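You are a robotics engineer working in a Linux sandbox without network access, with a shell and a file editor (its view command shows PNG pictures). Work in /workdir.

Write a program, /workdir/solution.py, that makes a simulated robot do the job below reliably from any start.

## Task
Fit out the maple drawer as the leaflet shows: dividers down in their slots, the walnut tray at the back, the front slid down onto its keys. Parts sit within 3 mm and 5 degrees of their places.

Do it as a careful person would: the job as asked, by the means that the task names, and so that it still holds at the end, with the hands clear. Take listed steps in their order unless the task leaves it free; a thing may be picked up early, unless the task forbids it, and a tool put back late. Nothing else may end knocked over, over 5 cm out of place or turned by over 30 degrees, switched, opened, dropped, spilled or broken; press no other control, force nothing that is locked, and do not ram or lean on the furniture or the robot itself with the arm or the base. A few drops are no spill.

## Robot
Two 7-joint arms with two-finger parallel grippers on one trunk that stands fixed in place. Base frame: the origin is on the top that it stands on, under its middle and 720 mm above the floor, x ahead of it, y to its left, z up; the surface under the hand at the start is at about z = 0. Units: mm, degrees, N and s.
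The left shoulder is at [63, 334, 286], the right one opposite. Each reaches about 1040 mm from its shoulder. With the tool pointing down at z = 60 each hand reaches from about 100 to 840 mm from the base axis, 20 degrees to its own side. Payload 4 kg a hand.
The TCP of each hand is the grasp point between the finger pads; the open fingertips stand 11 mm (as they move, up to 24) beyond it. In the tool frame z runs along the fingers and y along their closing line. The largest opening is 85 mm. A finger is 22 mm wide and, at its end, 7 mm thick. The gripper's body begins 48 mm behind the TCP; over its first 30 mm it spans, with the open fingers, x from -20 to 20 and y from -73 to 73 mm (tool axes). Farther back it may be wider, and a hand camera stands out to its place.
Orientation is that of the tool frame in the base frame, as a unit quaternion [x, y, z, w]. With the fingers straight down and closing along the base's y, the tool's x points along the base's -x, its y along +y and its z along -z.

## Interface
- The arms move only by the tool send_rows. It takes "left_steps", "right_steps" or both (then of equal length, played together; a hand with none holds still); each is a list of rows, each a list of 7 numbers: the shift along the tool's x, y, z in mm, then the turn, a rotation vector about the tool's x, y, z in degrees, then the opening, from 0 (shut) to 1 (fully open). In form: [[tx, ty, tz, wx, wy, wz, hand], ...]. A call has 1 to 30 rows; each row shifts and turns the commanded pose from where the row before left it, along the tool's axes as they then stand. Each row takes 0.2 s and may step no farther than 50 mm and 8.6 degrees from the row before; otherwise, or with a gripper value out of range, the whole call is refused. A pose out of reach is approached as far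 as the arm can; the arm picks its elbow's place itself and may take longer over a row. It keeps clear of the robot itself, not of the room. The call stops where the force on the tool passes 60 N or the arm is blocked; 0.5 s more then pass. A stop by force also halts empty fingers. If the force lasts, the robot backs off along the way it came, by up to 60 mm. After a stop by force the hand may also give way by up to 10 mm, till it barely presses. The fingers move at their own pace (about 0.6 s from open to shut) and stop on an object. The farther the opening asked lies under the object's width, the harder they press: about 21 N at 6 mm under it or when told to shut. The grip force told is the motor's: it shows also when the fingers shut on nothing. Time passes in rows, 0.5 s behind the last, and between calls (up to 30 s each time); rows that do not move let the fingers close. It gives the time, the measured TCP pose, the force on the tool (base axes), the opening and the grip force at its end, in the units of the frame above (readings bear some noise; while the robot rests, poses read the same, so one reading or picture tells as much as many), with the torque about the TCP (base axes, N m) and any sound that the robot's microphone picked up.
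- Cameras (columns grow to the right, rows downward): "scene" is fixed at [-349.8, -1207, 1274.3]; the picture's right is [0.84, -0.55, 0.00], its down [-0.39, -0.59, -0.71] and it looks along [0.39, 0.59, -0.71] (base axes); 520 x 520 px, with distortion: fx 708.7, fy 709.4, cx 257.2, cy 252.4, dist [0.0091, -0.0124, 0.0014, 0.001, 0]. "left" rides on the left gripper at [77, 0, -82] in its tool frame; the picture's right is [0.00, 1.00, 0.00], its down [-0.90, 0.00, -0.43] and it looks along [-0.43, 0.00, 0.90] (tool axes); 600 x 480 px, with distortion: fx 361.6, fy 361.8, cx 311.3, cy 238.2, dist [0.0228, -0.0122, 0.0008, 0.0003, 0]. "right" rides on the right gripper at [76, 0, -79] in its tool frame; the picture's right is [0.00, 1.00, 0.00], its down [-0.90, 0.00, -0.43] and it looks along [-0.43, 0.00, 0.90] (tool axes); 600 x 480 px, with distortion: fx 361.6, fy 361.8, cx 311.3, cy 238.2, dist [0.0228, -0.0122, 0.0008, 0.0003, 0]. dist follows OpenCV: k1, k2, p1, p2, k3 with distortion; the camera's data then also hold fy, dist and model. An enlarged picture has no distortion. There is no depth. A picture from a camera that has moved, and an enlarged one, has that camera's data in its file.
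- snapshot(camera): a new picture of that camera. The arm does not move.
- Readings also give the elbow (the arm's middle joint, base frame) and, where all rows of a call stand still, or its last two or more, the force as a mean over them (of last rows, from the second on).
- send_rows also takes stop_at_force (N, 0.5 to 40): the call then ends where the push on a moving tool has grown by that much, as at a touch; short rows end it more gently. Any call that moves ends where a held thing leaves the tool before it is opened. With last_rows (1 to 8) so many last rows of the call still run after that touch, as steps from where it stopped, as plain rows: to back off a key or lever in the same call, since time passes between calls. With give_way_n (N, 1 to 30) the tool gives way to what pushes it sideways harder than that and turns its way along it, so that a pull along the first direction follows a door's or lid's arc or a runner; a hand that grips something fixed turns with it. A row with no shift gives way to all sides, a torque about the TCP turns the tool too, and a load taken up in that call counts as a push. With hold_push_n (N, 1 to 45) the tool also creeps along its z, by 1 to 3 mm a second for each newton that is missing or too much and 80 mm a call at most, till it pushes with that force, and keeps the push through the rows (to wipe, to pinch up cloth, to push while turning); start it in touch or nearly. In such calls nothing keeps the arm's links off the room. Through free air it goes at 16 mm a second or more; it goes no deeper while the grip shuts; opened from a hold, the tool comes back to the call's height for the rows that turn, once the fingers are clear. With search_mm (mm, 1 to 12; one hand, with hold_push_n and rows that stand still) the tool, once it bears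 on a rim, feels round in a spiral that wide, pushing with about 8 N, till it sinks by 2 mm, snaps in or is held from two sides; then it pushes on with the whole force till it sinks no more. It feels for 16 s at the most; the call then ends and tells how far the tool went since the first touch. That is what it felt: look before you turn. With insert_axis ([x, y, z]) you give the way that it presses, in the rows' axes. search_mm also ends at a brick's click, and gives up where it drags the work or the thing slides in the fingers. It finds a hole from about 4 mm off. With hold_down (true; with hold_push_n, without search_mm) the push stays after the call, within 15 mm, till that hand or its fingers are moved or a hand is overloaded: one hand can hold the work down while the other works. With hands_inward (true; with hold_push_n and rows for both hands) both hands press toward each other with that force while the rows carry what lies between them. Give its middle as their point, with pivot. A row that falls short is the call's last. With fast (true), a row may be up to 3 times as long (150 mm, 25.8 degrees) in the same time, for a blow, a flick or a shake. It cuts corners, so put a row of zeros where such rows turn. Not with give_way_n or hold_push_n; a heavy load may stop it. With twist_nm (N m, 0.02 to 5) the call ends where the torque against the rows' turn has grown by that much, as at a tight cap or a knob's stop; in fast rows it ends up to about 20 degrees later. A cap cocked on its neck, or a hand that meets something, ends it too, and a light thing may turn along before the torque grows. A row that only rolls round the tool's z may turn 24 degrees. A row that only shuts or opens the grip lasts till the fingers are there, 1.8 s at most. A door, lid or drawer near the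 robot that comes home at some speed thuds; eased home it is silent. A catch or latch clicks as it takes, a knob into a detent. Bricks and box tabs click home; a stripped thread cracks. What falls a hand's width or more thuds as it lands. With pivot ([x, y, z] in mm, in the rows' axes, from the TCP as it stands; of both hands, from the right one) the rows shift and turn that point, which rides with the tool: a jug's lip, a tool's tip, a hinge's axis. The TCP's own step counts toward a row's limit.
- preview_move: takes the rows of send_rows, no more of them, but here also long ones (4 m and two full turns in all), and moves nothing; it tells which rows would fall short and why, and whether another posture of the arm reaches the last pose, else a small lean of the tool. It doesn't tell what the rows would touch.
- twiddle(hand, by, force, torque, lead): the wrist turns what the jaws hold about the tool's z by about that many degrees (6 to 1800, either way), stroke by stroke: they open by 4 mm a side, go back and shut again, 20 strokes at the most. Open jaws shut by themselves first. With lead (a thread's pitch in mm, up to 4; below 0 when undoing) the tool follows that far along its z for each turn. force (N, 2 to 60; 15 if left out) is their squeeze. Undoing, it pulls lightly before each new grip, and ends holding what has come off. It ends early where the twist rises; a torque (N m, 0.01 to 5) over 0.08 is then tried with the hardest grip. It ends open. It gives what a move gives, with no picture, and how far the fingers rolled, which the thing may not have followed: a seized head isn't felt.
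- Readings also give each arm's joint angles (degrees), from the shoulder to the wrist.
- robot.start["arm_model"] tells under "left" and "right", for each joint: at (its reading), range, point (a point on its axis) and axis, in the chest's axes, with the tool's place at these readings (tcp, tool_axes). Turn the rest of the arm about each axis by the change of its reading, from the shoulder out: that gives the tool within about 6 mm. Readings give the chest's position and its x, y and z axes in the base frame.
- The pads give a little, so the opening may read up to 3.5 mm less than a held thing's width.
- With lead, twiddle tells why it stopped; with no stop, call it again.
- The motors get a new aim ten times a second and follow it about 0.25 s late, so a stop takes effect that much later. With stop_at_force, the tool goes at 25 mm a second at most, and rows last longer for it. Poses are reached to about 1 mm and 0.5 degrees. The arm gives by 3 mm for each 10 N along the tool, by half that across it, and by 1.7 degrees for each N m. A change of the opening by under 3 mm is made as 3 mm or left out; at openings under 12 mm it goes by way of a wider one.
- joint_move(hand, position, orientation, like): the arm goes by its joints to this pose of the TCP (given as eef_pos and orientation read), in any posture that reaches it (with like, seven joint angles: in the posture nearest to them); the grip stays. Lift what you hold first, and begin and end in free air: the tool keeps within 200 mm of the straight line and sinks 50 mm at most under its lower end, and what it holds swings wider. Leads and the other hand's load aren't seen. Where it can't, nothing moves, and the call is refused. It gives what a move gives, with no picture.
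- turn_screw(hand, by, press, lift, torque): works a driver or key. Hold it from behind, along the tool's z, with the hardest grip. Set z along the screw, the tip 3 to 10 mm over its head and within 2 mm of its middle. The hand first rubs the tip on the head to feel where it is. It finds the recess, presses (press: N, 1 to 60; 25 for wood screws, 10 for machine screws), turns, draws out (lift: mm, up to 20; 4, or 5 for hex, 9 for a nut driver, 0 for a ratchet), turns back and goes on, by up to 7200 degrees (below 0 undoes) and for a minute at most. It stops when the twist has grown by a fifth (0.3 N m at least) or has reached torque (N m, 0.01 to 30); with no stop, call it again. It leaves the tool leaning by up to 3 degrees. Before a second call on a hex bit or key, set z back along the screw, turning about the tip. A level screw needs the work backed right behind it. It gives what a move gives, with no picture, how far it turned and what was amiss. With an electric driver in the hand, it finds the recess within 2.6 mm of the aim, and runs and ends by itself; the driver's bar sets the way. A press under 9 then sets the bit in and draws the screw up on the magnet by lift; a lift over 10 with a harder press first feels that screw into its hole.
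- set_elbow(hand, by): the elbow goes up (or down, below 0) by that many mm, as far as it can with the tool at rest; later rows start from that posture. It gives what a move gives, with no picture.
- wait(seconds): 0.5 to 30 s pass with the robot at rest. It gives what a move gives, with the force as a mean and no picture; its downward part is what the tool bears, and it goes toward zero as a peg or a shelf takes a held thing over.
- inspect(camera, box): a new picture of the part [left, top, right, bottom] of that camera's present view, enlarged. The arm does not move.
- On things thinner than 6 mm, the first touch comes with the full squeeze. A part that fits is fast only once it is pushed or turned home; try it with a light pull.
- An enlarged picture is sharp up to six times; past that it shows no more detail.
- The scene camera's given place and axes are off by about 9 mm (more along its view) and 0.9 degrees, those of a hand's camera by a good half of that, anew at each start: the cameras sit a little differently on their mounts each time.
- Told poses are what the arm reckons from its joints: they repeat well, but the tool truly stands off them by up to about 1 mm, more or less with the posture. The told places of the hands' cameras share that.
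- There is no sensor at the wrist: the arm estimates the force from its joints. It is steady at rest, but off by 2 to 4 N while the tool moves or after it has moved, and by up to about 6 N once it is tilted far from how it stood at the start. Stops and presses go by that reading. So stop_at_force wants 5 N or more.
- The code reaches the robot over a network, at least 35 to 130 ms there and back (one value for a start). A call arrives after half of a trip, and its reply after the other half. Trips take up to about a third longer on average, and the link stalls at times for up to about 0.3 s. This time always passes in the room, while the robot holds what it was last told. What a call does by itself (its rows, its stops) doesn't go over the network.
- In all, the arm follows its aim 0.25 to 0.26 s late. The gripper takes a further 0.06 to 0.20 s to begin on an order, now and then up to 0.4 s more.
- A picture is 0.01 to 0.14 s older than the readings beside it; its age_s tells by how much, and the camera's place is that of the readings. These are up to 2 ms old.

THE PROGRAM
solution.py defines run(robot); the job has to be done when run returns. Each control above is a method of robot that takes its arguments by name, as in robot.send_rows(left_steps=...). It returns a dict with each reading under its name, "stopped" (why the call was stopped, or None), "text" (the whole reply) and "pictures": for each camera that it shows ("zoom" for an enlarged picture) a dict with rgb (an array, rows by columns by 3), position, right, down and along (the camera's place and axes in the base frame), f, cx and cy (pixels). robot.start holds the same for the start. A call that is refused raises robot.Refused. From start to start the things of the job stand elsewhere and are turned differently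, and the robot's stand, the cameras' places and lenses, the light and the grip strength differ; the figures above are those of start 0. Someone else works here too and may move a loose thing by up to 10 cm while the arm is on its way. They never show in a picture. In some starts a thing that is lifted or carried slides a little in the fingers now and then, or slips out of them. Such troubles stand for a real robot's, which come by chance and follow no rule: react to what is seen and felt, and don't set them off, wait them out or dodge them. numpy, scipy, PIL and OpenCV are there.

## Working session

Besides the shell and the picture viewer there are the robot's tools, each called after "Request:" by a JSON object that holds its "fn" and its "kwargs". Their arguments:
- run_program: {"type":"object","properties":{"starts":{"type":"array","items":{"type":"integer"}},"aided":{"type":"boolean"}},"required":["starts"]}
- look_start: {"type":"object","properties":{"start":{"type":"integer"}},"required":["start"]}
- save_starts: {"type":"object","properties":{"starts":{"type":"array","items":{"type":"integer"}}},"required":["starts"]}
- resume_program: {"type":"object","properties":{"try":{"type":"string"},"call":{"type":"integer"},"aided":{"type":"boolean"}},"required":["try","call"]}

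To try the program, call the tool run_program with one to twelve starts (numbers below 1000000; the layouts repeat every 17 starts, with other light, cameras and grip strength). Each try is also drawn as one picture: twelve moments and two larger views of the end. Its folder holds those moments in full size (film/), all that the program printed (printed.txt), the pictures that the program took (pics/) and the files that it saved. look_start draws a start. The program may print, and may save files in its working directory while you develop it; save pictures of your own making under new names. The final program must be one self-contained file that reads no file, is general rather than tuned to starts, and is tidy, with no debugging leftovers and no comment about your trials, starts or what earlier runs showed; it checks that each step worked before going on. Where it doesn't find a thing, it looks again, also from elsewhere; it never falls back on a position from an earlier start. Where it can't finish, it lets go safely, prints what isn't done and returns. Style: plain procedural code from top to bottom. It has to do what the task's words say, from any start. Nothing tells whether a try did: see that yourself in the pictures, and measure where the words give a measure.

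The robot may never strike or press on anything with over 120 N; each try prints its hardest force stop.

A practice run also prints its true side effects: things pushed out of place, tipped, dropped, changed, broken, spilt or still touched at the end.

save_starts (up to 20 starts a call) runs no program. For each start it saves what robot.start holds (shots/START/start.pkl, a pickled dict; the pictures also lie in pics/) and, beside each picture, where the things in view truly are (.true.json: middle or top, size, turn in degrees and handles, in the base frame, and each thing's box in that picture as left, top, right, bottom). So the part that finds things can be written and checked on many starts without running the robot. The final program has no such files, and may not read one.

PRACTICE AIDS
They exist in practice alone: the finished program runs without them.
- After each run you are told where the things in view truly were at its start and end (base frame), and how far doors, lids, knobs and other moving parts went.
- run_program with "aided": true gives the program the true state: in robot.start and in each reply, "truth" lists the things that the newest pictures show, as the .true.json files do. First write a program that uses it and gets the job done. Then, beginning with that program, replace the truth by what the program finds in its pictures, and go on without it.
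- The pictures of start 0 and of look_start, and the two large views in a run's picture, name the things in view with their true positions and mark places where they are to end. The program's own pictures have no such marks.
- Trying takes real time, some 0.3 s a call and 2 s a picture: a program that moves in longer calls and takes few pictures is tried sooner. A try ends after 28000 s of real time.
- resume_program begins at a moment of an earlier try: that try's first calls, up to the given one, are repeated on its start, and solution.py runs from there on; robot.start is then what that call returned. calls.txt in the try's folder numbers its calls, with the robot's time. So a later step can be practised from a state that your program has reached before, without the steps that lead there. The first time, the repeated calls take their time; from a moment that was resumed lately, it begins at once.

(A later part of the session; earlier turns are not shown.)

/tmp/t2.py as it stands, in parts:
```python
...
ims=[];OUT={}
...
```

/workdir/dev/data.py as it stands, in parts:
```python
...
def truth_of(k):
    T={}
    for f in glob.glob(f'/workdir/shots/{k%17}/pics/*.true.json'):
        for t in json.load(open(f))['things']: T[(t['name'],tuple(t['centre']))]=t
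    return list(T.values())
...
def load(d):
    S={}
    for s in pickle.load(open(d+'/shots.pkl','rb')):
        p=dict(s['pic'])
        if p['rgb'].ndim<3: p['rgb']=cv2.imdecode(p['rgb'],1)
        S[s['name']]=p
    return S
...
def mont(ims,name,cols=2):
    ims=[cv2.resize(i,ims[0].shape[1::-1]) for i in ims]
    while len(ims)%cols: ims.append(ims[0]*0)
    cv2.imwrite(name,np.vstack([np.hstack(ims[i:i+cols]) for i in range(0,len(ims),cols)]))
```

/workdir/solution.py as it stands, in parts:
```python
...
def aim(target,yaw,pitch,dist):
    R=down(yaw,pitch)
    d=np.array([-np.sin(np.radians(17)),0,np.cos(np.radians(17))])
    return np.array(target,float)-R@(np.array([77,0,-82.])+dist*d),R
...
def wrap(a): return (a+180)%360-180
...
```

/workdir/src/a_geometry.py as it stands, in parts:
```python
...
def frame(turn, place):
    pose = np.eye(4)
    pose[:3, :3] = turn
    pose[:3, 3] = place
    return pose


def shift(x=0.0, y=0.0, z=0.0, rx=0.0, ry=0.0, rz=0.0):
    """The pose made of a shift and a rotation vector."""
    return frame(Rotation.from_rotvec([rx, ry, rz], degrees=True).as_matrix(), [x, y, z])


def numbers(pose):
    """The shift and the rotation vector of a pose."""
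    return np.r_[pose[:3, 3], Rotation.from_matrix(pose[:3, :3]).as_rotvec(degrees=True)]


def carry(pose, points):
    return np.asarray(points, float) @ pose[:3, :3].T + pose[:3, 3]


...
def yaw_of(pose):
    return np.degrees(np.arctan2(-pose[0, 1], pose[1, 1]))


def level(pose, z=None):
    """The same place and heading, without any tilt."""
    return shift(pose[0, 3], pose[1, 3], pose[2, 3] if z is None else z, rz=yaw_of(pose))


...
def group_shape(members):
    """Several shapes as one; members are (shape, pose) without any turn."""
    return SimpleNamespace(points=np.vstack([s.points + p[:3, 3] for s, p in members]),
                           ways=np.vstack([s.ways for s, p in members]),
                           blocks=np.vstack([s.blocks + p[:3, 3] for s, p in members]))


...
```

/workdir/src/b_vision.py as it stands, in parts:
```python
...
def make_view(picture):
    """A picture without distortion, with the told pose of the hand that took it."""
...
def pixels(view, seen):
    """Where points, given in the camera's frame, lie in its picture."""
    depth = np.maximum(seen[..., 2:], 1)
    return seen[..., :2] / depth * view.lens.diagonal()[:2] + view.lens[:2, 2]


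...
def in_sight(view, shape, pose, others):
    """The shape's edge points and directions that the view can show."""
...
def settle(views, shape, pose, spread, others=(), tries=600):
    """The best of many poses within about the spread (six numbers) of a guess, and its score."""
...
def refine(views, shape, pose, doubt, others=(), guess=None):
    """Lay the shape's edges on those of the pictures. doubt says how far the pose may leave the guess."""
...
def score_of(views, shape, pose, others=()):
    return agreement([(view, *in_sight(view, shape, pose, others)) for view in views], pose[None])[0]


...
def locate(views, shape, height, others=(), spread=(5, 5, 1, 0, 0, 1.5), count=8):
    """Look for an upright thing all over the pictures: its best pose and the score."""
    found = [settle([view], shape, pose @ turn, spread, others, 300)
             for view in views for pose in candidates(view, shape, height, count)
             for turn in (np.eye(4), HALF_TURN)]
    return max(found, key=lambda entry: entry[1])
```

View /tmp/o.png

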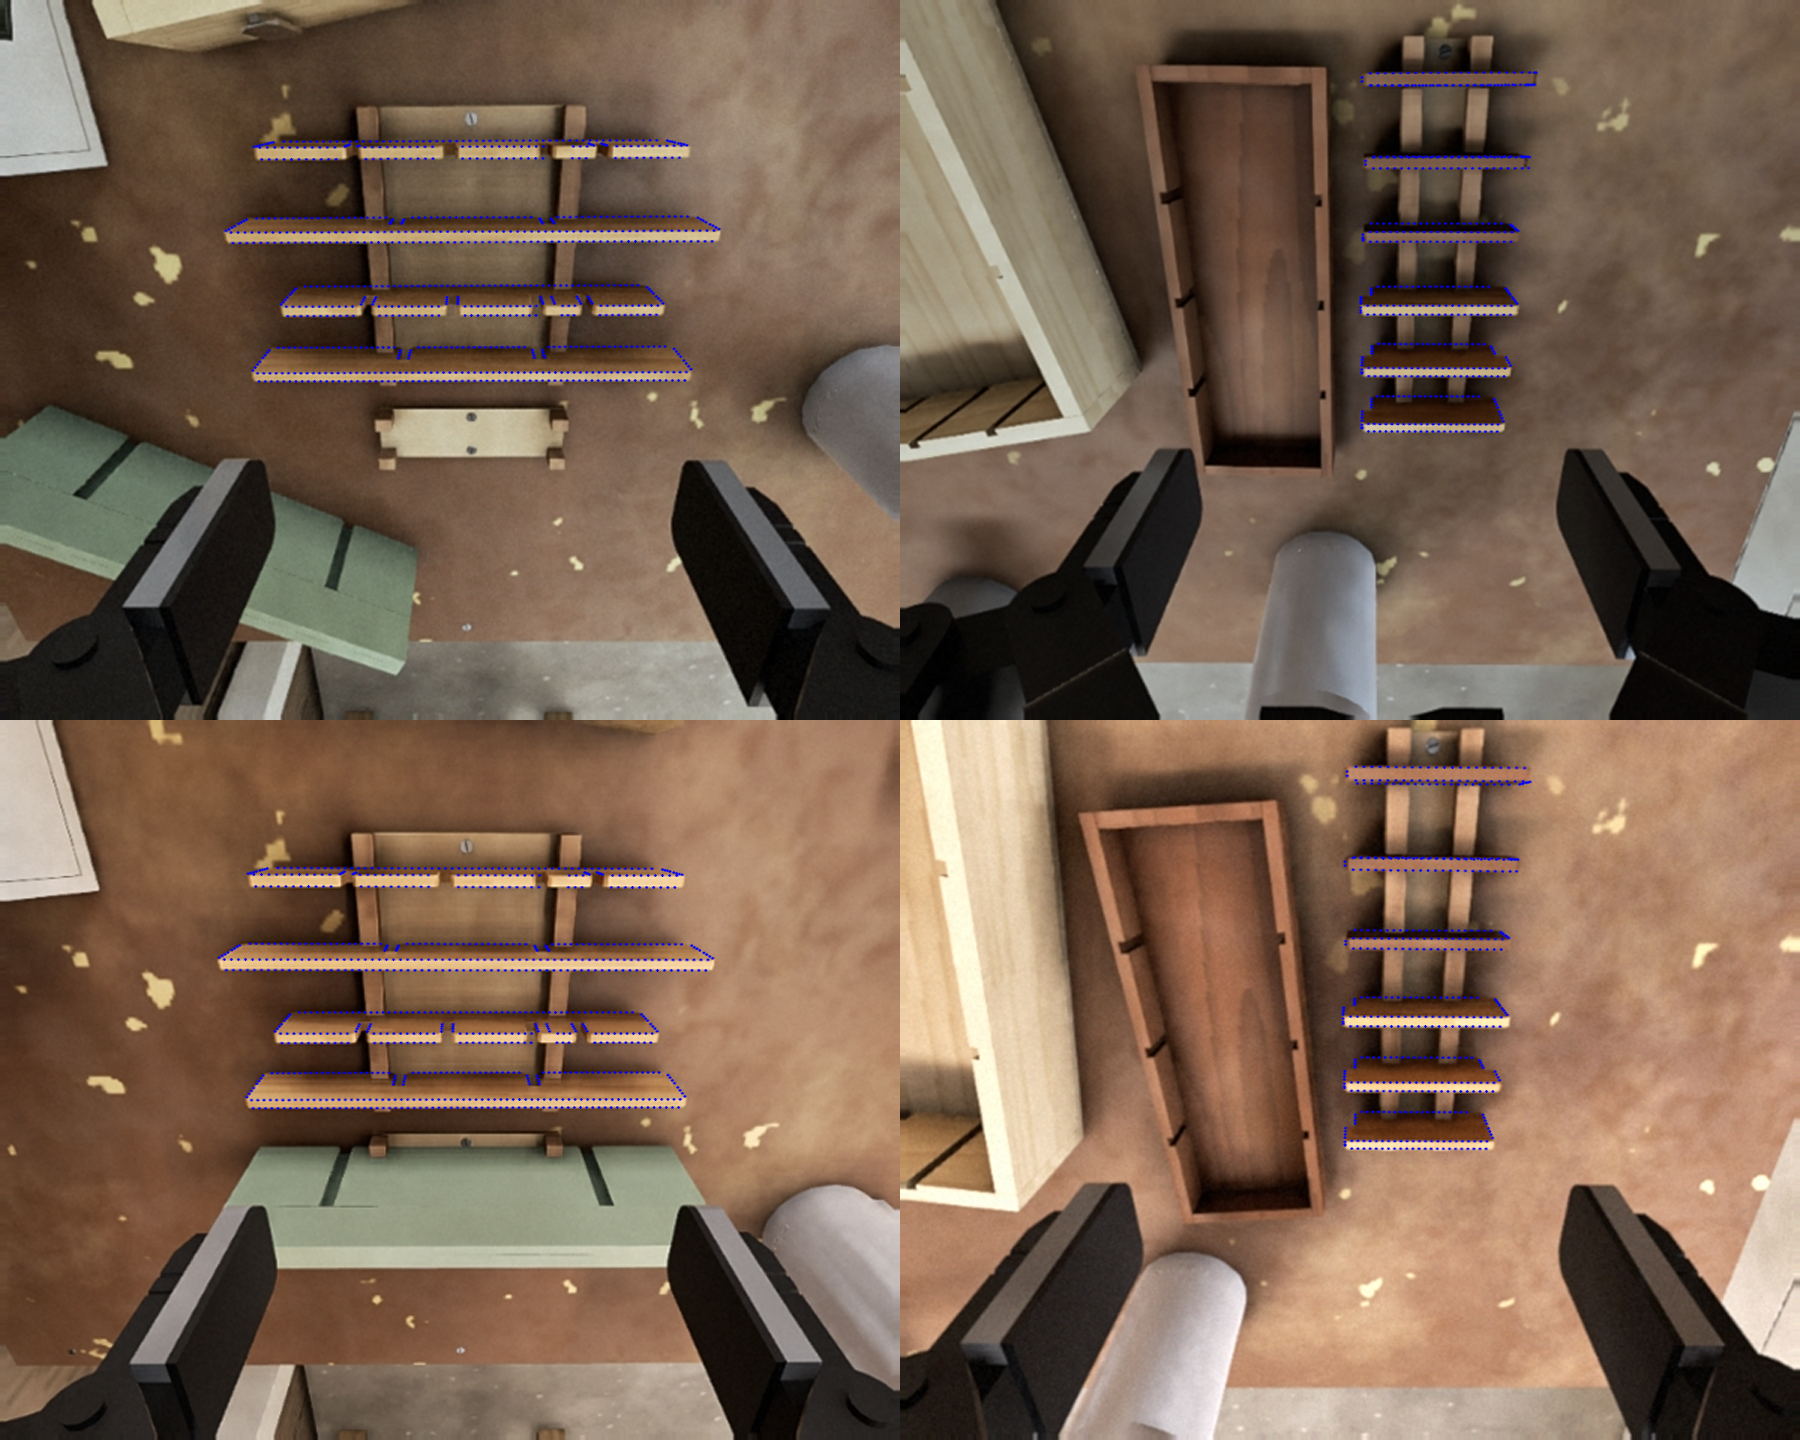

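```bash
cd /workdir; cat > /tmp/t4.py <<'E'
exec(open('/tmp/t2.py').read().split('ims=[]')[0])
CAL=pickle.load(open('/tmp/cal.pkl','rb'))
def ortho(v,P,w,h,res=.4,grid=20):
    xx,yy=np.meshgrid(np.arange(-w,w,res),np.arange(h,-h,-res))
    uv=pixels(v,carry(inv(v.eye)@P,np.dstack([xx,yy,0*xx]))).astype(np.float32)
    im=np.clip(cv2.remap(v.image,uv,None,cv2.INTER_CUBIC)**2-8,0,255).astype(np.uint8)[:,:,::-1].copy()
    for x in range(-w//grid*grid,w,grid): cv2.line(im,(int((x+w)/res),0),(int((x+w)/res),2000),(0,0,255) if x==0 else (0,160,0),1)
    for y in range(-h//grid*grid,h,grid): cv2.line(im,(0,int((h-y)/res)),(2000,int((h-y)/res)),(0,0,255) if y==0 else (0,160,0),1)
    return im
if __name__=='__main__':
    S=load('runs/009_start13');ims=[]
    for i,rk in enumerate(('rackL','rackR')):
        X,B=CAL[13,rk]
        V=[make_view(S[n]) for n in(['S1','S3'][i],rk)]
        for v in V: v.eye=v.eye@X
        G=group_shape([(SHAPES[a],b) for a,b in RACKS[i]])
        P,s=locate(V[:1],G,46);P=refine(V,G,settle(V,G,P,(3,3,2,0,0,1))[0],(5,5,2,.2,.2,1))
        ims.append(ortho(V[1],P@shift(z=-30),120,180))
    X,B=CAL[13,'rackL'];v=make_view(S['S1']);v.eye=v.eye@X
    ims.append(ortho(v,shift(550,0,0),240,360,.8,50))
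    mont(ims,'/tmp/o.png',3)
    print([t for t in truth_of(13) if 'leaf' in t['name']])
    for k in range(17):
        s=pickle.load(open(f'shots/{k}/start.pkl','rb')); print(k,s['left_eef_pos'],s['right_eef_pos'],np.round(s['left_joint angles']),np.round(s['right_joint angles']))
E
python3 /tmp/t4.py
```

```text
[{'name': 'drawer leaflet', 'centre': [674.0, -50.0, 133.0], 'size': [420.0, 193.0, 265.0], 'yaw': -90.0, 'tilt': 0, 'foot_top_z': [0.0, 265.0], 'box': [-1, 296, 370, 488]}]
0 [459.1, -27.0, 370.7] [371.8, -504.6, 324.8] [ 36.  33. -13.  51.   7.  97. 134.] [  -2.    7.   32.   97.   -4.   77. -146.]
1 [459.8, 2.7, 370.1] [407.6, -475.7, 345.4] [ 38.  29.  -2.  56.   1.  95. 140.] [  17.   11.   49.   91.   -8.   82. -147.]
2 [427.3, 169.5, 295.7] [460.2, -290.6, 359.7] [-13.  20. -50.  92.  16.  76. 140.] [-42.  29. -78.  82.  28.  91. 146.]
3 [435.7, 147.1, 283.8] [380.6, -257.8, 365.6] [  6.  19. -27.  91.   9.  73. 146.] [121. -28.  76.  95.  27.  92. 134.]
4 [430.1, 162.7, 358.3] [455.2, -296.7, 347.9] [ -2.  16. -36.  82.   9.  86. 147.] [-44.  31. -82.  84.  30.  91. 144.]
5 [442.2, 127.3, 309.6] [457.9, -292.8, 274.4] [  7.  20. -30.  84.  10.  78. 143.] [-44.  40. -86.  94.  41.  84. 134.]
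6 [450.0, 97.0, 312.4] [436.0, -325.3, 281.2] [ 15.  22. -23.  80.   9.  80. 142.] [-52.  42. -93.  98.  42.  86. 134.]
7 [450.4, 93.1, 291.3] [492.2, -305.4, 301.4] [ 12.  24. -29.  82.  12.  77. 139.] [-38.  33. -70.  85.  31.  83. 148.]
8 [442.1, 128.6, 320.9] [482.7, -251.0, 311.9] [  6.  20. -31.  83.  10.  80. 143.] [-32.  34. -74.  84.  32.  86. 139.]
9 [430.8, 160.1, 353.1] [484.3, -245.9, 281.7] [-16.  22. -61.  82.  20.  87. 136.] [-30.  33. -68.  88.  31.  80. 140.]
10 [368.0, 78.7, 338.2] [478.5, -258.1, 311.8] [ 22.  13. -22.  87.   5.  81. 136.] [-34.  33. -74.  85.  32.  86. 140.]
11 [457.7, -42.7, 371.6] [205.6, -647.6, 309.4] [ 45.  34.   4.  48.  -2.  98. 138.] [ -40.    6.   29.  100.   -3.   74. -111.]
12 [419.5, 186.9, 313.3] [423.0, -180.6, 346.1] [ -7.  14. -36.  92.   9.  77. 150.] [-12.  16. -46.  86.  12.  83. 146.]
13 [362.7, 100.0, 342.7] [491.6, -231.4, 268.4] [ 20.  10. -20.  89.   4.  81. 139.] [-25.  32. -62.  88.  29.  77. 140.]
14 [457.7, 291.6, 359.7] [435.9, -146.0, 286.8] [-30.  18. -49.  82.  13.  86. 162.] [ -2.  21. -38.  90.  13.  74. 141.]
15 [409.8, 207.1, 350.5] [436.6, -143.9, 355.3] [-13.  11. -39.  89.   7.  83. 153.] [  2.  18. -35.  79.  10.  86. 144.]
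16 [450.5, 90.4, 294.9] [400.4, -226.4, 358.0] [ 12.  24. -29.  82.  12.  78. 138.] [-41.  28. -90.  89.  28.  90. 132.]
```

View /tmp/o.png

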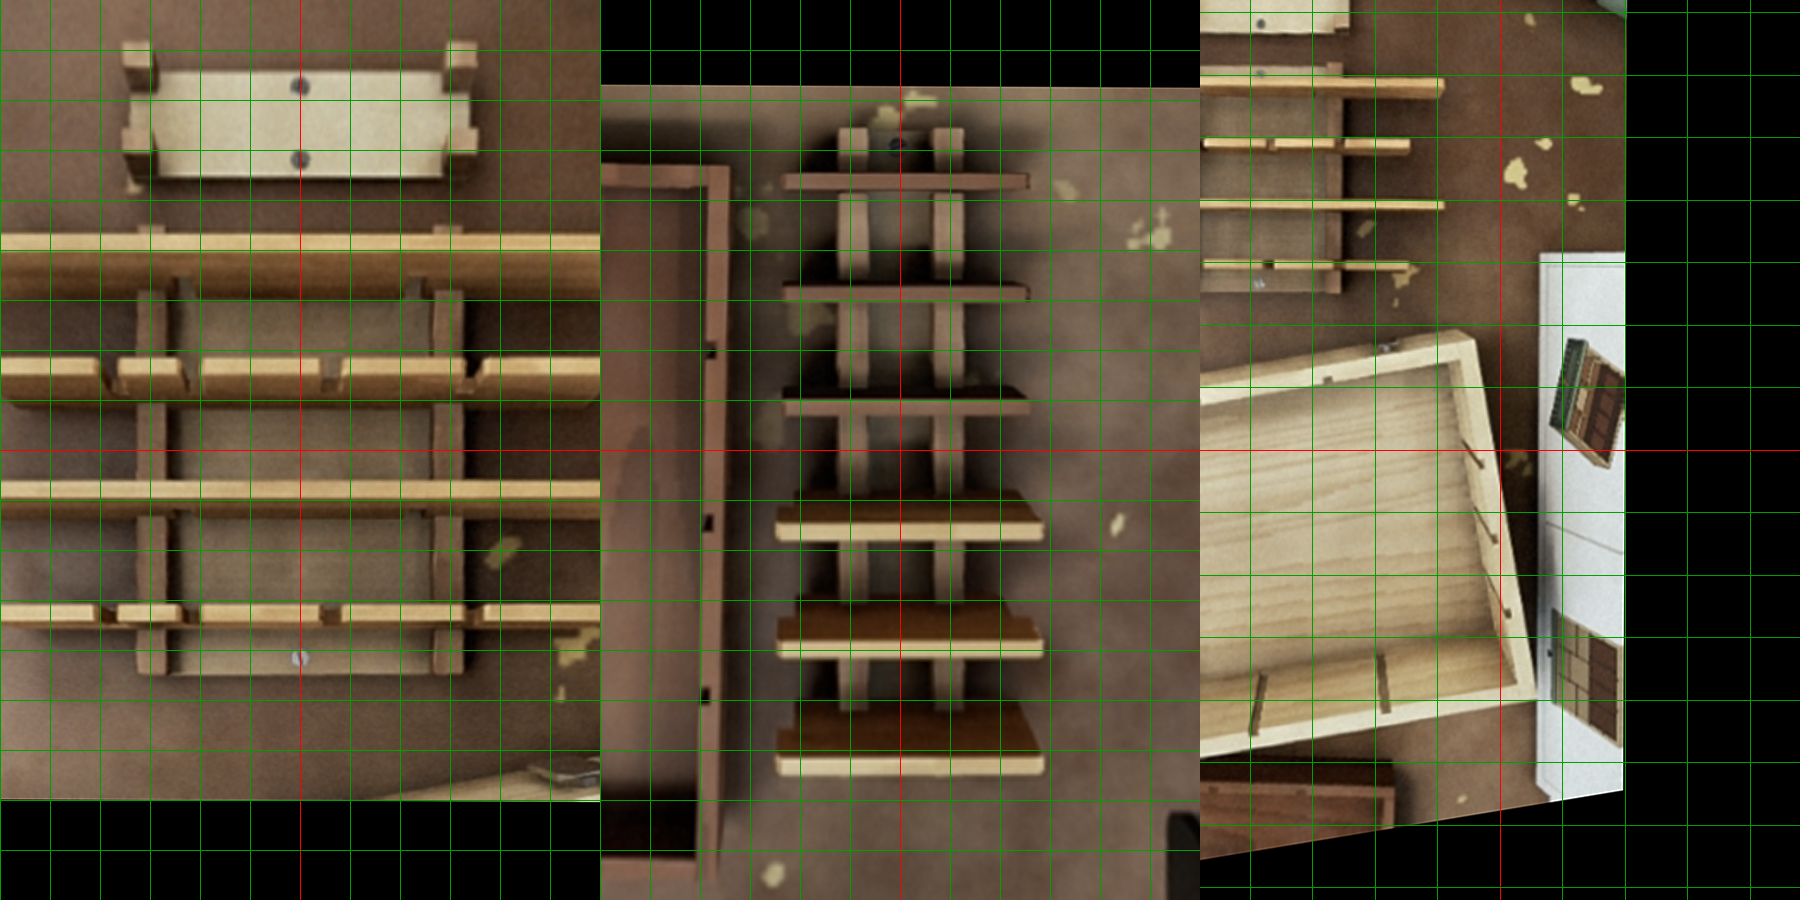

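```bash
cd /workdir
cat > src/c_motion.py <<'E'


# ---------------------------------------------------------------- moving

SHOULDER = {'left': np.array([60.0, 330.0]), 'right': np.array([60.0, -330.0])}
SIDE = {'left': 1, 'right': -1}
OTHER = {'left': 'right', 'right': 'left'}
TIP = 24.5
CARRY_HEIGHT = 255


def hand_pose(job, hand):
    """The hand's last reading, less the steady offset between readings and the camera's told place."""
    pose = frame(Rotation.from_quat(job.reply[hand + '_orientation']).as_matrix(), job.reply[hand + '_eef_pos'])
    offset = np.mean(job.offsets[hand][-6:], 0)
    return frame(shift(0, 0, 0, *offset[3:])[:3, :3] @ pose[:3, :3], pose[:3, 3] + offset[:3])


def between(start, end, step=45.0, turn=8.0):
    """Poses on the straight way from start to end, without the start."""
    spin = numbers(inv(start) @ end)[3:]
    way = end[:3, 3] - start[:3, 3]
    count = int(max(1, np.ceil(norm(way) / step), np.ceil(norm(spin) / turn)))
    return [frame(start[:3, :3] @ shift(0, 0, 0, *(spin * k / count))[:3, :3], start[:3, 3] + way * k / count)
            for k in range(1, count + 1)]


def follow(job, hand, poses, **options):
    """Send the hand through the poses, a row each. Tells whether it went all the way."""
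    for first in range(0, len(poses), 30):
        chain = [job.aim[hand]] + list(poses[first:first + 30])
        rows = [[*map(float, numbers(inv(a) @ b)), job.opening[hand] / 85] for a, b in zip(chain, chain[1:])]
        job.reply = job.robot.send_rows(**{hand + '_steps': rows}, **options)
        job.aim[hand] = chain[-1]
        if job.reply['stopped'] or norm(hand_pose(job, hand)[:3, 3] - chain[-1][:3, 3]) > 12:
            log('STOP', job.reply['stopped'], [l for l in job.reply['text'].split('\n') if 'reach' in l or 'meet' in l]) #dev
            job.aim[hand] = hand_pose(job, hand)
            return False
    return True


def move(job, hand, target, step=45.0, rest=0, **options):
    return follow(job, hand, between(job.aim[hand], target, step) + [target] * rest, **options)


def set_fingers(job, hand, opening):
    job.opening[hand] = opening
    follow(job, hand, [job.aim[hand]] * 2)
    return job.reply[hand + '_opening']


def bearing(hand, pose):
    way = pose[:2, 3] - SHOULDER[hand]
    return np.degrees(np.arctan2(way[1], way[0]))


def wrist_turn(hand, pose):
    """How far the wrist is turned from the middle of its range at this pose."""
    return wrap(yaw_of(pose) - bearing(hand, pose) - 180)


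def travel(job, hand, target, height=CARRY_HEIGHT, lane=None):
    """Go to a pose over everything on the table, turning the way that the wrist allows."""
    start = job.aim[hand]
    spots = [start[:3, 3].copy(), target[:3, 3].copy()]
    for spot in spots:
        spot[2] = max(spot[2], height)
    first, last = [np.array([np.clip(x, *lane) if lane else x, y, z]) for x, y, z in spots]
    wrist = -SIDE[hand] * job.reply[hand + '_joint angles'][6]
    wrist += wrap(wrist_turn(hand, start) - wrist)
    spin = wrist_turn(hand, target) - wrist + bearing(hand, target) - bearing(hand, start)
    tilts = [shift(rz=-yaw_of(pose))[:3, :3] @ pose[:3, :3] for pose in (start, target)]
    tilt = Rotation.from_matrix(tilts[0].T @ tilts[1]).as_rotvec(degrees=True)
    count = int(max(1, np.ceil(norm(last - first) / 45), np.ceil(np.hypot(spin, norm(tilt)) / 7.5)))
    route = [frame(start[:3, :3], spots[0]), frame(start[:3, :3], first)]
    for part in np.arange(1, count + 1) / count:
        turn = shift(rz=yaw_of(start) + spin * part)[:3, :3] @ tilts[0] @ shift(0, 0, 0, *(tilt * part))[:3, :3]
        route.append(frame(turn, first + (last - first) * part))
    route += [frame(target[:3, :3], spots[1]), target]
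    poses = [pose for a, b in zip([start] + route, route) if not np.allclose(a, b, atol=1e-6)
             for pose in between(a, b)]
    arrived = follow(job, hand, poses + [target] * 2)
    log('travel', hand, target[:3, 3].round(), round(yaw_of(target)), arrived, job.reply[hand + '_joint angles'], job.reply[hand + '_elbow']) #dev
    return arrived


def tool_pose(x, y, z, yaw, pitch=0.0):
    """Fingers down; at yaw 180 the camera is on the far side of the hand."""
    return shift(x, y, z, rz=yaw) @ DOWN @ shift(ry=pitch)


def view_pose(spot, yaw, distance, pitch=0.0):
    """The hand's pose that has the spot a little above the middle of its picture."""
    pose = tool_pose(0, 0, 0, yaw, pitch)
    pose[:3, 3] = spot - carry(pose @ MOUNT, distance * np.array([0, -0.15, 0.99]))
    return pose


def park(job, hand):
    travel(job, hand, tool_pose(400, SIDE[hand] * 570, 330, 180), 330)


def finger_blocks(opening):
    """What the gripper hides from its camera, in the tool's frame."""
    half = opening / 2
    blocks = [((-38, -40, -160), (38, 40, -48))]
    for reach, inner, outer, back, ahead in ((12, half - 0.8, half + 14, -15, 25.5), (20, half - 1, half + 36, -40, -13)):
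        blocks += [((-reach, inner, back), (reach, outer, ahead)), ((-reach, -outer, back), (reach, -inner, ahead))]
    return np.array(blocks, float)


def look(job, hand, window=None):
    """A view from the hand's camera where it stands, enlarged if a window of pixels is given."""
    if window is None:
        view = make_view(job.robot.snapshot(camera=hand)['pictures'][hand])
    else:
        view = make_view(job.robot.inspect(camera=hand, box=window)['pictures']['zoom'])
    reading = frame(Rotation.from_quat(job.reply[hand + '_orientation']).as_matrix(), job.reply[hand + '_eef_pos'])
    job.offsets[hand].append(np.r_[reading[:3, 3] * -1 + view.hand[:3, 3], numbers(view.hand @ inv(reading))[3:]])
    view.blockers = [(finger_blocks(job.reply[hand + '_opening']), view.hand)]
    view.told, view.eye = view.eye, view.eye @ job.mount[hand]
    seen(view) #dev
    return view
E
cat > src/d_finding.py <<'E'


# ---------------------------------------------------------------- finding the things

HEIGHTS = {'box': 85, 'tray': 33, 'front': 107}
RACK_BASES = [np.array([[(-65, -90, -46), (65, 90, -26)]], float),
              np.array([[(-25, -129, -46), (25, 129, -26)]], float)]
GOOD_SCORE = 0.42


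def new_thing(job, kind, pose):
    thing = SimpleNamespace(kind=kind, shape=SHAPES[kind], pose=pose, parent=None, seat=None)
    job.things.append(thing)
    return thing


def place_of(thing):
    return thing.pose if thing.parent is None else place_of(thing.parent) @ thing.seat


def obstacles(job, *but):
    return [(t.shape.blocks, place_of(t)) for t in job.things if not any(t is b for b in but)]


def survey(job, hand, x, y):
    travel(job, hand, tool_pose(x, y, 490, 180), 330)
    return look(job, hand)


def calibrate(job, hand, view):
    """Find the box, and from its looks from several sides how the camera really sits on the hand."""
    shape = SHAPES['box']
    corners = np.array([(x, y, z) for x in (-150, 150) for y in (-125, 125) for z in (0, -40)])
    box, score = locate([view], shape, 85, spread=(6, 6, 12, 0, 0, 1.5))
    log('box', score, numbers(box)) #dev
    if score < GOOD_SCORE:
        return None
    box, views, sights = level(box, 85), [view], []
    for turn, pitch in ((90, 0), (0, 20), (-90, 0)):
        yaw = bearing(hand, box) + 180 + SIDE[hand] * turn
        travel(job, hand, view_pose(box[:3, 3], yaw, 340, pitch), 280)
        views.append(look(job, hand))
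    for view in views:
        pose, _ = settle([view], shape, box, (20, 20, 14, 1, 1, 2), tries=3000)
        pose, _ = settle([view], shape, pose, (4, 4, 6, 1.5, 1.5, 0.7))
        sights.append(inv(view.eye) @ refine([view], shape, pose, (20, 20, 20, 3, 3, 3)))

    def misfit(guess):
        mount, place = shift(*guess[:6]), box @ shift(*guess[6:])
        gaps = [(carry(view.told @ mount @ sight, corners) - carry(place, corners)).ravel() * 300 / sight[2, 3]
                for view, sight in zip(views, sights)]
        return np.concatenate(gaps + [guess[:3] / 20, guess[3:6] / 2, guess[8:11] * [1.0, 4, 4]])

    result = least_squares(misfit, np.zeros(12))
    log('calib', hand, result.x, result.fun.std()) #dev
    if result.fun.std() > 0.6:
        return None
    job.mount[hand] = shift(*result.x[:6])
    for view in views:
        view.eye = view.told @ job.mount[hand]
    return box @ shift(*result.x[6:])


def find_rack(job, hand, number, views):
    """Find a rack by the parts that stand in it, and take a closer look at each of them."""
    members = RACKS[number]
    group = group_shape([(SHAPES[kind], place) for kind, place in members])
    others = obstacles(job)
    pose, score = locate(views, group, 46, others)
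    log('rack', score, numbers(pose)) #dev
    if score < GOOD_SCORE:
        return False
    yaw = min((yaw_of(pose) + turn for turn in (90, -90)), key=lambda a: abs(wrap(a - bearing(hand, pose) - 180)))
    travel(job, hand, view_pose(pose[:3, 3], yaw, 320))
    close = [look(job, hand)]
    pose, _ = settle(close, group, pose, (3, 3, 2, 0, 0, 1), others)
    pose = refine(close, group, pose, (5, 5, 1, 0.1, 0.1, 1), others)
    for kind, place in members:
        thing = new_thing(job, kind, pose @ place)
        log(kind, numbers(thing.pose), score_of(close, thing.shape, thing.pose, others)) #dev
    job.racks.append((RACK_BASES[number], pose))
    return True


def find_loose(job, hand, kind, views):
    """Find the tray or the front, and make sure of it and of its way round from two sides."""
    shape, others = SHAPES[kind], obstacles(job)
    pose, score = locate(views, shape, HEIGHTS[kind], others, (5, 5, 4, 0, 0, 1.5))
    log(kind, score, numbers(pose)) #dev
    close = []
    for turn in (90, -90):
        travel(job, hand, view_pose(pose[:3, 3], yaw_of(pose) + turn * 0.6 + 180 * (abs(wrist_turn(hand, pose)) > 90), 300))
        close.append(look(job, hand))
    found = [settle(close, shape, pose @ turn, (8, 5, 4, 1, 1, 2), others, 1500) for turn in (np.eye(4), HALF_TURN)]
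    pose, score = max(found, key=lambda entry: entry[1])
    pose = refine(close, shape, pose, (5, 5, 3, 1, 1, 2), others)
    log(kind, [f[1] for f in found], numbers(pose)) #dev
    show(close[0], [(shape, pose, others)]); show(close[1], [(shape, pose, others)]) #dev
    return new_thing(job, kind, pose) if score > GOOD_SCORE else None
E
cat > src/e_job.py <<'E'


# ---------------------------------------------------------------- the job

def gripper_outline(opening):
    """Points on the outside of the gripper and its camera, in the tool's frame."""
    half = opening / 2
    edge = np.array([(11, half + 7, TIP), (11, half + 7, 19), (11, half + 13.5, 18), (11, half + 13.5, -13),
                     (14, half + 29, -18.5), (14, half + 30.5, -22), (14, 62 + half / 4, -63), (38, 45, -110)])
    edge = np.vstack([np.linspace(a, b, 8) for a, b in zip(edge, edge[1:])])
    points = [edge * [x, y, 1] for x in (-1, -0.5, 0, 0.5, 1) for y in (-1, 1)]
    camera = [(x, y, -60) for x in np.linspace(50, 100, 6) for y in np.linspace(-45, 45, 10)]
    return np.vstack(points + [camera])


def clearance(points, others):
    """The least distance of the points from the blocks; below zero inside one."""
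    least = 99.0
    for blocks, place in others:
        local = carry(inv(place), points)
        out = np.maximum(blocks[:, None, 0] - local, local - blocks[:, None, 1])
        least = min(least, (norm(np.maximum(out, 0), axis=2) + np.minimum(out.max(2), 0)).min())
    return least


def thickness(thing):
    return {'tray': 8, 'front': 16}.get(thing.kind, 6)


def choose_grip(job, hand, thing, parent, seats):
    """The hand's pose on the part, and the seat, that leave the most room at both ends of the way."""
    others = obstacles(job, thing) + job.racks
    wide, narrow = gripper_outline(thickness(thing) + 9), gripper_outline(thickness(thing) + 6)
    options = []
    for wall in (-48, 48) if thing.kind == 'tray' else (0,):
        for along in (0, -12, 12, -24, 24) if thing.kind == 'tray' else (0,):
            for depth in (10, 12, 14) if thing.kind == 'front' else (10, 12, 14, 16, 18, 20):
                for turn in (0, 180):
                    grip = shift(along, wall, TIP - depth, rz=turn) @ DOWN
                    room = clearance(carry(thing.pose @ grip, wide), others)
                    for seat in seats:
                        final = place_of(parent) @ seat @ grip
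                        tight = min(room, clearance(carry(final, narrow), others))
                        wrist = max(abs(wrist_turn(hand, pose)) for pose in (thing.pose @ grip, final))
                        cost = 5 * max(0, 3 - tight) - depth + abs(along) / 6 + wrist / 60 + max(0, wrist - 150)
                        options.append((cost, grip, seat, tight, wrist))
    best = min(options, key=lambda option: option[0])
    log('grip', thing.kind, numbers(best[1])[:3], 'room', best[3], 'wrist', best[4]) #dev
    return best[1:3]


def drag_box(job, hand, way):
    """Take the box by the wall that faces against the way, and slide it along the table."""
    box = job.box
    walls = [shift(0, -119), shift(144, 0, rz=90), shift(0, 119, rz=180), shift(-144, 0, rz=270)]
    wall = min(walls, key=lambda w: (box.pose @ w)[:3, 3] @ way)
    grip = min((box.pose @ wall @ shift(z=TIP - 16, rz=turn) @ DOWN for turn in (0, 180)),
               key=lambda pose: abs(wrist_turn(hand, pose)))
    job.opening[hand] = 28
    travel(job, hand, shift(z=40) @ grip)
    move(job, hand, grip, stop_at_force=12)
    log('box grip', set_fingers(job, hand, 0)) #dev
    move(job, hand, shift(*way) @ grip, 3, 2)
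    log('dragged', job.reply[hand + '_ft_force'], numbers(inv(job.aim[hand]) @ hand_pose(job, hand))) #dev
    set_fingers(job, hand, 28)
    move(job, hand, shift(z=40) @ job.aim[hand])
    box.pose = shift(*way) @ box.pose
    travel(job, hand, view_pose(box.pose[:3, 3], bearing(hand, box.pose) + 180, 340))
    views = [look(job, hand)]
    pose, score = settle(views, box.shape, box.pose, (15, 15, 1, 0, 0, 3), tries=2000)
    pose = refine(views, box.shape, pose, (5, 5, 0.5, 0.1, 0.1, 1))
    log('box off by', numbers(inv(box.pose) @ pose), score) #dev
    box.pose = pose


def make_room(job, hand):
    """Slide the box away from the rack if the hand or the front would not fit between them."""
    nearest = min((t for t in job.things if t.kind in ('long', 'cross') and t.parent is None),
                  key=lambda t: norm(t.pose[:3, 3] - job.box.pose[:3, 3]))
    outline = carry(nearest.pose @ shift(z=TIP - 14) @ DOWN, gripper_outline(15))
    away = nearest.pose[:3, 1] * np.sign(nearest.pose[:3, 1] @ (job.box.pose - nearest.pose)[:3, 3]) * [1, 1, 0]
    front = np.array([(x, y, -80) for x in np.linspace(-155, 155, 32) for y in (-146, -125)])
    for distance in range(0, 40, 2):
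        pose = shift(*(away * distance)) @ job.box.pose
        if min(clearance(outline, [(job.box.shape.blocks, pose)]), clearance(carry(pose, front), job.racks)) > 3:
            break
    log('room: shift', distance) #dev
    if distance:
        drag_box(job, hand, away * (distance + 3))


def pick(job, hand, thing, grip):
    job.opening[hand] = thickness(thing) + 9
    travel(job, hand, shift(z=110) @ thing.pose @ grip, 200)
    views, others = [look(job, hand)], obstacles(job, thing)
    pose, score = settle(views, thing.shape, thing.pose, (1, 2, 0, 0, 0, 0.7), others)
    pose = refine(views, thing.shape, pose, (0.5, 2, 0.3, 0.1, 0.05, 0.5), others, thing.pose)
    log('pick', thing.kind, score, numbers(inv(thing.pose) @ pose)) #dev
    show(views[0], [(thing.shape, pose, others)]) #dev
    thing.pose = pose
    job.aim[hand] = views[0].hand
    move(job, hand, shift(z=26) @ pose @ grip)
    move(job, hand, pose @ grip, 5, 2, stop_at_force=10)
    width = set_fingers(job, hand, 0)
    held = inv(hand_pose(job, hand)) @ pose
    log('closed', width, job.reply[hand + '_grip_force'], numbers(inv(pose @ grip) @ hand_pose(job, hand)), job.reply[hand + '_ft_force']) #dev
    in_plane = numbers(grip @ held) * [1, 0, 1, 0, 1, 0]
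    held = inv(grip) @ shift(*in_plane)
    move(job, hand, shift(z=25) @ job.aim[hand], 8)
    return held


def fit_held(job, views, thing, held):
    """The part's pose in the hand, by views from that hand's own camera."""
    local = [SimpleNamespace(**{**vars(v), 'eye': inv(v.hand) @ v.eye, 'blockers': [(v.blockers[0][0], np.eye(4))]})
             for v in views]
    pose, score = settle(local, thing.shape, held, (0, 1, 0, 0, 0, 0.5))
    pose = refine(local, thing.shape, pose, (0.3, 1, 0.1, 0.02, 0.05, 0.5), guess=held)
    free = refine(local, thing.shape, pose, (5, 1, 5, 0.02, 5, 0.5), guess=held) #dev
    log('held', round(score, 2), numbers(inv(held) @ pose), 'free', numbers(inv(held) @ free)) #dev
    return pose


def fit_parent(job, views, thing, held, parent):
    others = obstacles(job, thing, parent)
    for view in views:
        view.blockers = view.blockers[:1] + [(thing.shape.blocks + [[-1], [1]], view.hand @ held)]
    guess = place_of(parent)
    pose, score = settle(views, parent.shape, guess, (3, 3, 1, 0, 0, 0.7), others)
    pose = refine(views, parent.shape, pose, (3, 3, 0.7, 0.1, 0.1, 1), others, guess)
    log('parent', round(score, 2), numbers(inv(guess) @ pose)) #dev
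    show(views[-1], [(parent.shape, pose, others)]) #dev
    if parent.parent is None:
        parent.pose = pose
    else:
        parent.seat = inv(place_of(parent.parent)) @ pose
    return pose


def insert(job, hand, thing, held, parent, seat):
    height = thing.shape.size[2]
    entry = height - seat[2, 3]
    goal = lambda up, side=0.0: place_of(parent) @ seat @ shift(0, side, up) @ inv(held)
    hover = goal(0)
    hover[2, 3] = CARRY_HEIGHT
    travel(job, hand, hover, lane=(300, 400) if thing.shape.size[0] > 200 else None)
    log('carried', job.reply[hand + '_opening']) #dev
    views = [look(job, hand)]
    first = held
    held = fit_held(job, views, thing, first)
    fit_parent(job, views, thing, held, parent)
    job.aim[hand] = views[0].hand
    if thing.kind == 'front':
        move(job, hand, goal(100, -6))
        move(job, hand, goal(78, -6), 5, 2)
        move(job, hand, goal(78, 1.0), 1.5, 3)
        log('at wall', numbers(inv(job.aim[hand]) @ hand_pose(job, hand)), job.reply[hand + '_ft_force']) #dev
        move(job, hand, goal(62, 1.0), 2, 2, stop_at_force=10)
        log('on keys', numbers(inv(job.aim[hand]) @ hand_pose(job, hand)), job.reply[hand + '_ft_force']) #dev
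    else:
        move(job, hand, goal(entry + 14))
        move(job, hand, goal(entry + 4), 2.5, 3)
        views.append(look(job, hand))
        held = fit_held(job, views, thing, first)
        fit_parent(job, views, thing, held, parent)
        off = numbers(inv(place_of(parent) @ seat @ shift(z=entry + 4)) @ views[-1].hand @ held)
        log('off', off, 'lag', numbers(inv(job.aim[hand]) @ views[-1].hand)) #dev
        job.aim[hand] = views[-1].hand
        move(job, hand, goal(entry + 6), 2)
        move(job, hand, goal(entry - 4), 1.5, 3)
        force = job.reply[hand + '_ft_force'], job.reply[hand + '_ft_torque'] #dev
        view = look(job, hand)
        log('PROBE', numbers(inv(job.aim[hand]) @ view.hand), force) #dev
        fit_held(job, [view], thing, first)
    done = move(job, hand, goal(-1.5), 4, 3, stop_at_force=10)
    log('HOME', done, numbers(inv(goal(0)) @ hand_pose(job, hand)), job.reply[hand + '_ft_force']) #dev
    set_fingers(job, hand, thickness(thing) + 7)
    move(job, hand, shift(z=30) @ job.aim[hand], 10)
    thing.parent, thing.seat = parent, seat


def both_ways(seat):
    return [seat, seat @ HALF_TURN]


def fit_part(job, hand, kind, parent, seats):
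    thing = next(t for t in job.things if t.kind == kind and t.parent is None)
    log('=====', kind) #dev
    grip, seat = choose_grip(job, hand, thing, parent, seats)
    held = pick(job, hand, thing, grip)
    insert(job, hand, thing, held, parent, seat)
    return thing


def run(robot):
    hands = ('left', 'right')
    job = SimpleNamespace(robot=robot, reply=robot.start, things=[], racks=[], aim={},
                          offsets={hand: [np.zeros(6)] for hand in hands},
                          mount={hand: np.eye(4) for hand in hands}, opening={hand: 85.0 for hand in hands})
    watch(job) #dev
    for hand in hands:
        job.aim[hand] = hand_pose(job, hand)
    park(job, 'right')
    wide = [survey(job, 'left', 480, 80)]
    job.box = new_thing(job, 'box', calibrate(job, 'left', wide[0]))
    wide.append(survey(job, 'left', 500, 450))
    find_rack(job, 'left', 0, wide)
    find_loose(job, 'left', 'front', wide)
    make_room(job, 'left')
    for x in (-46, 46):
        fit_part(job, 'left', 'long', job.box, [shift(x, 0, -36, rz=90)])
    for y in (64, 12):
        fit_part(job, 'left', 'cross', job.box, both_ways(shift(0, y, -36)))
    park(job, 'left')
    wide = [survey(job, 'right', 480, -120)]
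    job.box.pose = calibrate(job, 'right', wide[0])
    wide.append(survey(job, 'right', 480, -400))
    find_rack(job, 'right', 1, wide[1:])
    find_loose(job, 'right', 'tray', wide[1:])
    fit_part(job, 'right', 'middle', job.box, both_ways(shift(0, -70, -36)))
    for turn in (0, 180):
        fit_part(job, 'right', 'side', job.box, [shift(0, -47, -36, rz=turn) @ shift(92.3)])
    tray = fit_part(job, 'right', 'tray', job.box, both_ways(shift(0, 59.8, -3)))
    for x in (-65.75, 0, 65.75):
        fit_part(job, 'right', 'slat', tray, both_ways(shift(x, rz=90)))
    park(job, 'right')
    fit_part(job, 'left', 'front', job.box, [shift(0, -133, 20)])
    park(job, 'left')
E
cat > dev/wrap.py <<'E'


# ======== development wrapper (not part of the final program)
import os, pickle, traceback, time
np.set_printoptions(precision=2, suppress=True, linewidth=220, legacy='1.25')
DEV = SimpleNamespace(n=0, calls=[], job=None, file=None, truth={}, quiet=False)
def log(*a):
    if DEV.file is None: DEV.file = open('log.txt', 'w')
    print(f'[{DEV.n}]', *[round(float(x), 2) if isinstance(x, (float, np.floating)) else x for x in a], file=DEV.file, flush=True)
def watch(job): DEV.job = job
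def seen(view): view.n = DEV.n
def show(view, items, sc=1.5):
    im = np.clip(view.image**2-8, 0, 255).astype(np.uint8)[:, :, ::-1]
    im = cv2.resize(im, None, fx=sc, fy=sc, interpolation=cv2.INTER_CUBIC)
    for shape, pose, *o in items:
        pts, _ = in_sight(view, shape, pose, o[0] if o else ())
        for u in pixels(view, carry(inv(view.eye)@pose, pts)):
            cv2.circle(im, tuple(int(round(v*16)) for v in (u+.5)*sc-.5), 12, (255, 0, 0), -1, cv2.LINE_AA, 4)
    cv2.putText(im, str(view.n), (5, 25), 0, .8, (0, 0, 255), 2)
    cv2.imwrite(f'fit{view.n:03d}.jpg', im)
def _slim(r):
    r = dict(r)
    if r.get('pictures'): r['pictures'] = {k: {a: (cv2.imencode('.png', b)[1] if a == 'rgb' else b) for a, b in p.items()} for k, p in r['pictures'].items()}
    return r
class _Spy:
    def __init__(s, robot):
        s._r = robot; s.start = robot.start; s.Refused = robot.Refused; DEV.calls.append(('start', {}, _slim(robot.start)))
    def __getattr__(s, name):
        def call(**kw):
            DEV.n += 1
            try: r = getattr(s._r, name)(**kw)
            except s.Refused as e:
                log('REFUSED', name, e); DEV.calls.append((name, kw, str(e))); raise
            DEV.calls.append((name, kw, _slim(r)))
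            for k in ('sound', 'sounds'):
                if r.get(k): log('SOUND', r[k])
            return r
        return call
_run = run
def run(robot):
    t0 = time.time()
    try: _run(_Spy(robot))
    except Exception:
        log(traceback.format_exc()); print(traceback.format_exc()[-400:])
    log('END', round(time.time()-t0), 's real')
    pickle.dump(DEV.calls, open('calls.pkl', 'wb'))
E
cat > dev/build.py <<'E'
import sys,glob,re
src=''.join(open(f).read() for f in sorted(glob.glob('/workdir/src/[a-z]_*.py')))
if 'final' in sys.argv:
    src=''.join(l for l in src.splitlines(True) if not l.rstrip().endswith('#dev'))
else:
    for f in sys.argv[1:]: src+='\n'+open(f).read()
    src+=open('/workdir/dev/wrap.py').read()
compile(src,'solution.py','exec')
open('/workdir/solution.py','w').write(src); print(len(src.splitlines()),'lines')
E
sed -i "s/    log('box grip', set_fingers(job, hand, 0)) #dev/    set_fingers(job, hand, 0)/" src/e_job.py
python3 dev/build.py
```

```text
821 lines
```

Request:
{"fn": "run_program", "kwargs": {"starts": [4], "aided": true}}

```text
start 4: the program ran to its end; ended at 408 s after 225 calls; force stops 0; side effects: none; picture: runs/010_start4/film.png
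truly, at the start (base frame, mm): maple drawer box middle [384.0, -44.0, 43.0], turned 2.0 degrees; long divider middle [355.0, 150.0, 26.0], turned 0.0 degrees; long divider middle [355.0, 240.0, 26.0], turned 0.0 degrees; cross divider middle [355.0, 195.0, 26.0], turned 0.0 degrees; cross divider middle [355.0, 285.0, 26.0], turned 0.0 degrees; side divider middle [240.0, -415.0, 26.0], turned -90.0 degrees; side divider middle [326.0, -415.0, 26.0], turned -90.0 degrees; middle divider middle [283.0, -415.0, 26.0], turned -90.0 degrees; walnut top tray middle [329.0, -248.0, 17.0], turned 0.0 degrees; walnut slat middle [369.0, -415.0, 20.0], turned -90.0 degrees; walnut slat middle [412.0, -415.0, 20.0], turned -90.0 degrees; walnut slat middle [455.0, -415.0, 20.0], turned -90.0 degrees; sage drawer front middle [362.0, 460.0, 53.0], turned 11.0 degrees; drawer leaflet middle [665.0, -7.0, 133.0], turned -88.0 degrees
truly, at the end (base frame, mm): maple drawer box middle [384.0, -44.0, 43.0], turned 2.0 degrees; long divider middle [337.0, -43.0, 28.0], turned 92.0 degrees; long divider middle [430.0, -40.0, 28.0], turned 92.0 degrees; cross divider middle [381.0, 22.0, 28.0], turned 2.0 degrees; cross divider middle [383.0, -30.0, 28.0], turned 2.0 degrees; side divider middle [240.0, -415.0, 26.0], turned -90.0 degrees; side divider middle [291.0, -93.0, 71.0], turned -178.0 degrees; middle divider middle [384.0, -111.0, 37.0], turned 2.0 degrees; walnut top tray middle [380.0, 18.0, 65.0], turned 2.0 degrees; walnut slat middle [445.0, 21.0, 67.0], turned 92.0 degrees; walnut slat middle [379.0, 19.0, 67.0], turned 92.0 degrees; walnut slat middle [313.0, 16.0, 67.0], turned 92.0 degrees; sage drawer front middle [362.0, 460.0, 53.0], turned 11.0 degrees
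 File "solution.py", line 817, in run
    try: _run(_Spy(robot))
         ~~~~^^^^^^^^^^^^^
  File "solution.py", line 774, in run
    fit_part(job, 'left', 'front', job.box, [shift(0, -133, 20)])
    ~~~~~~~~^^^^^^^^^^^^^^^^^^^^^^^^^^^^^^^^^^^^^^^^^^^^^^^^^^^^^
  File "solution.py", line 734, in fit_part
    thing = next(t for t in job.things if t.kind == kind and t.parent is None)
StopIteration
```

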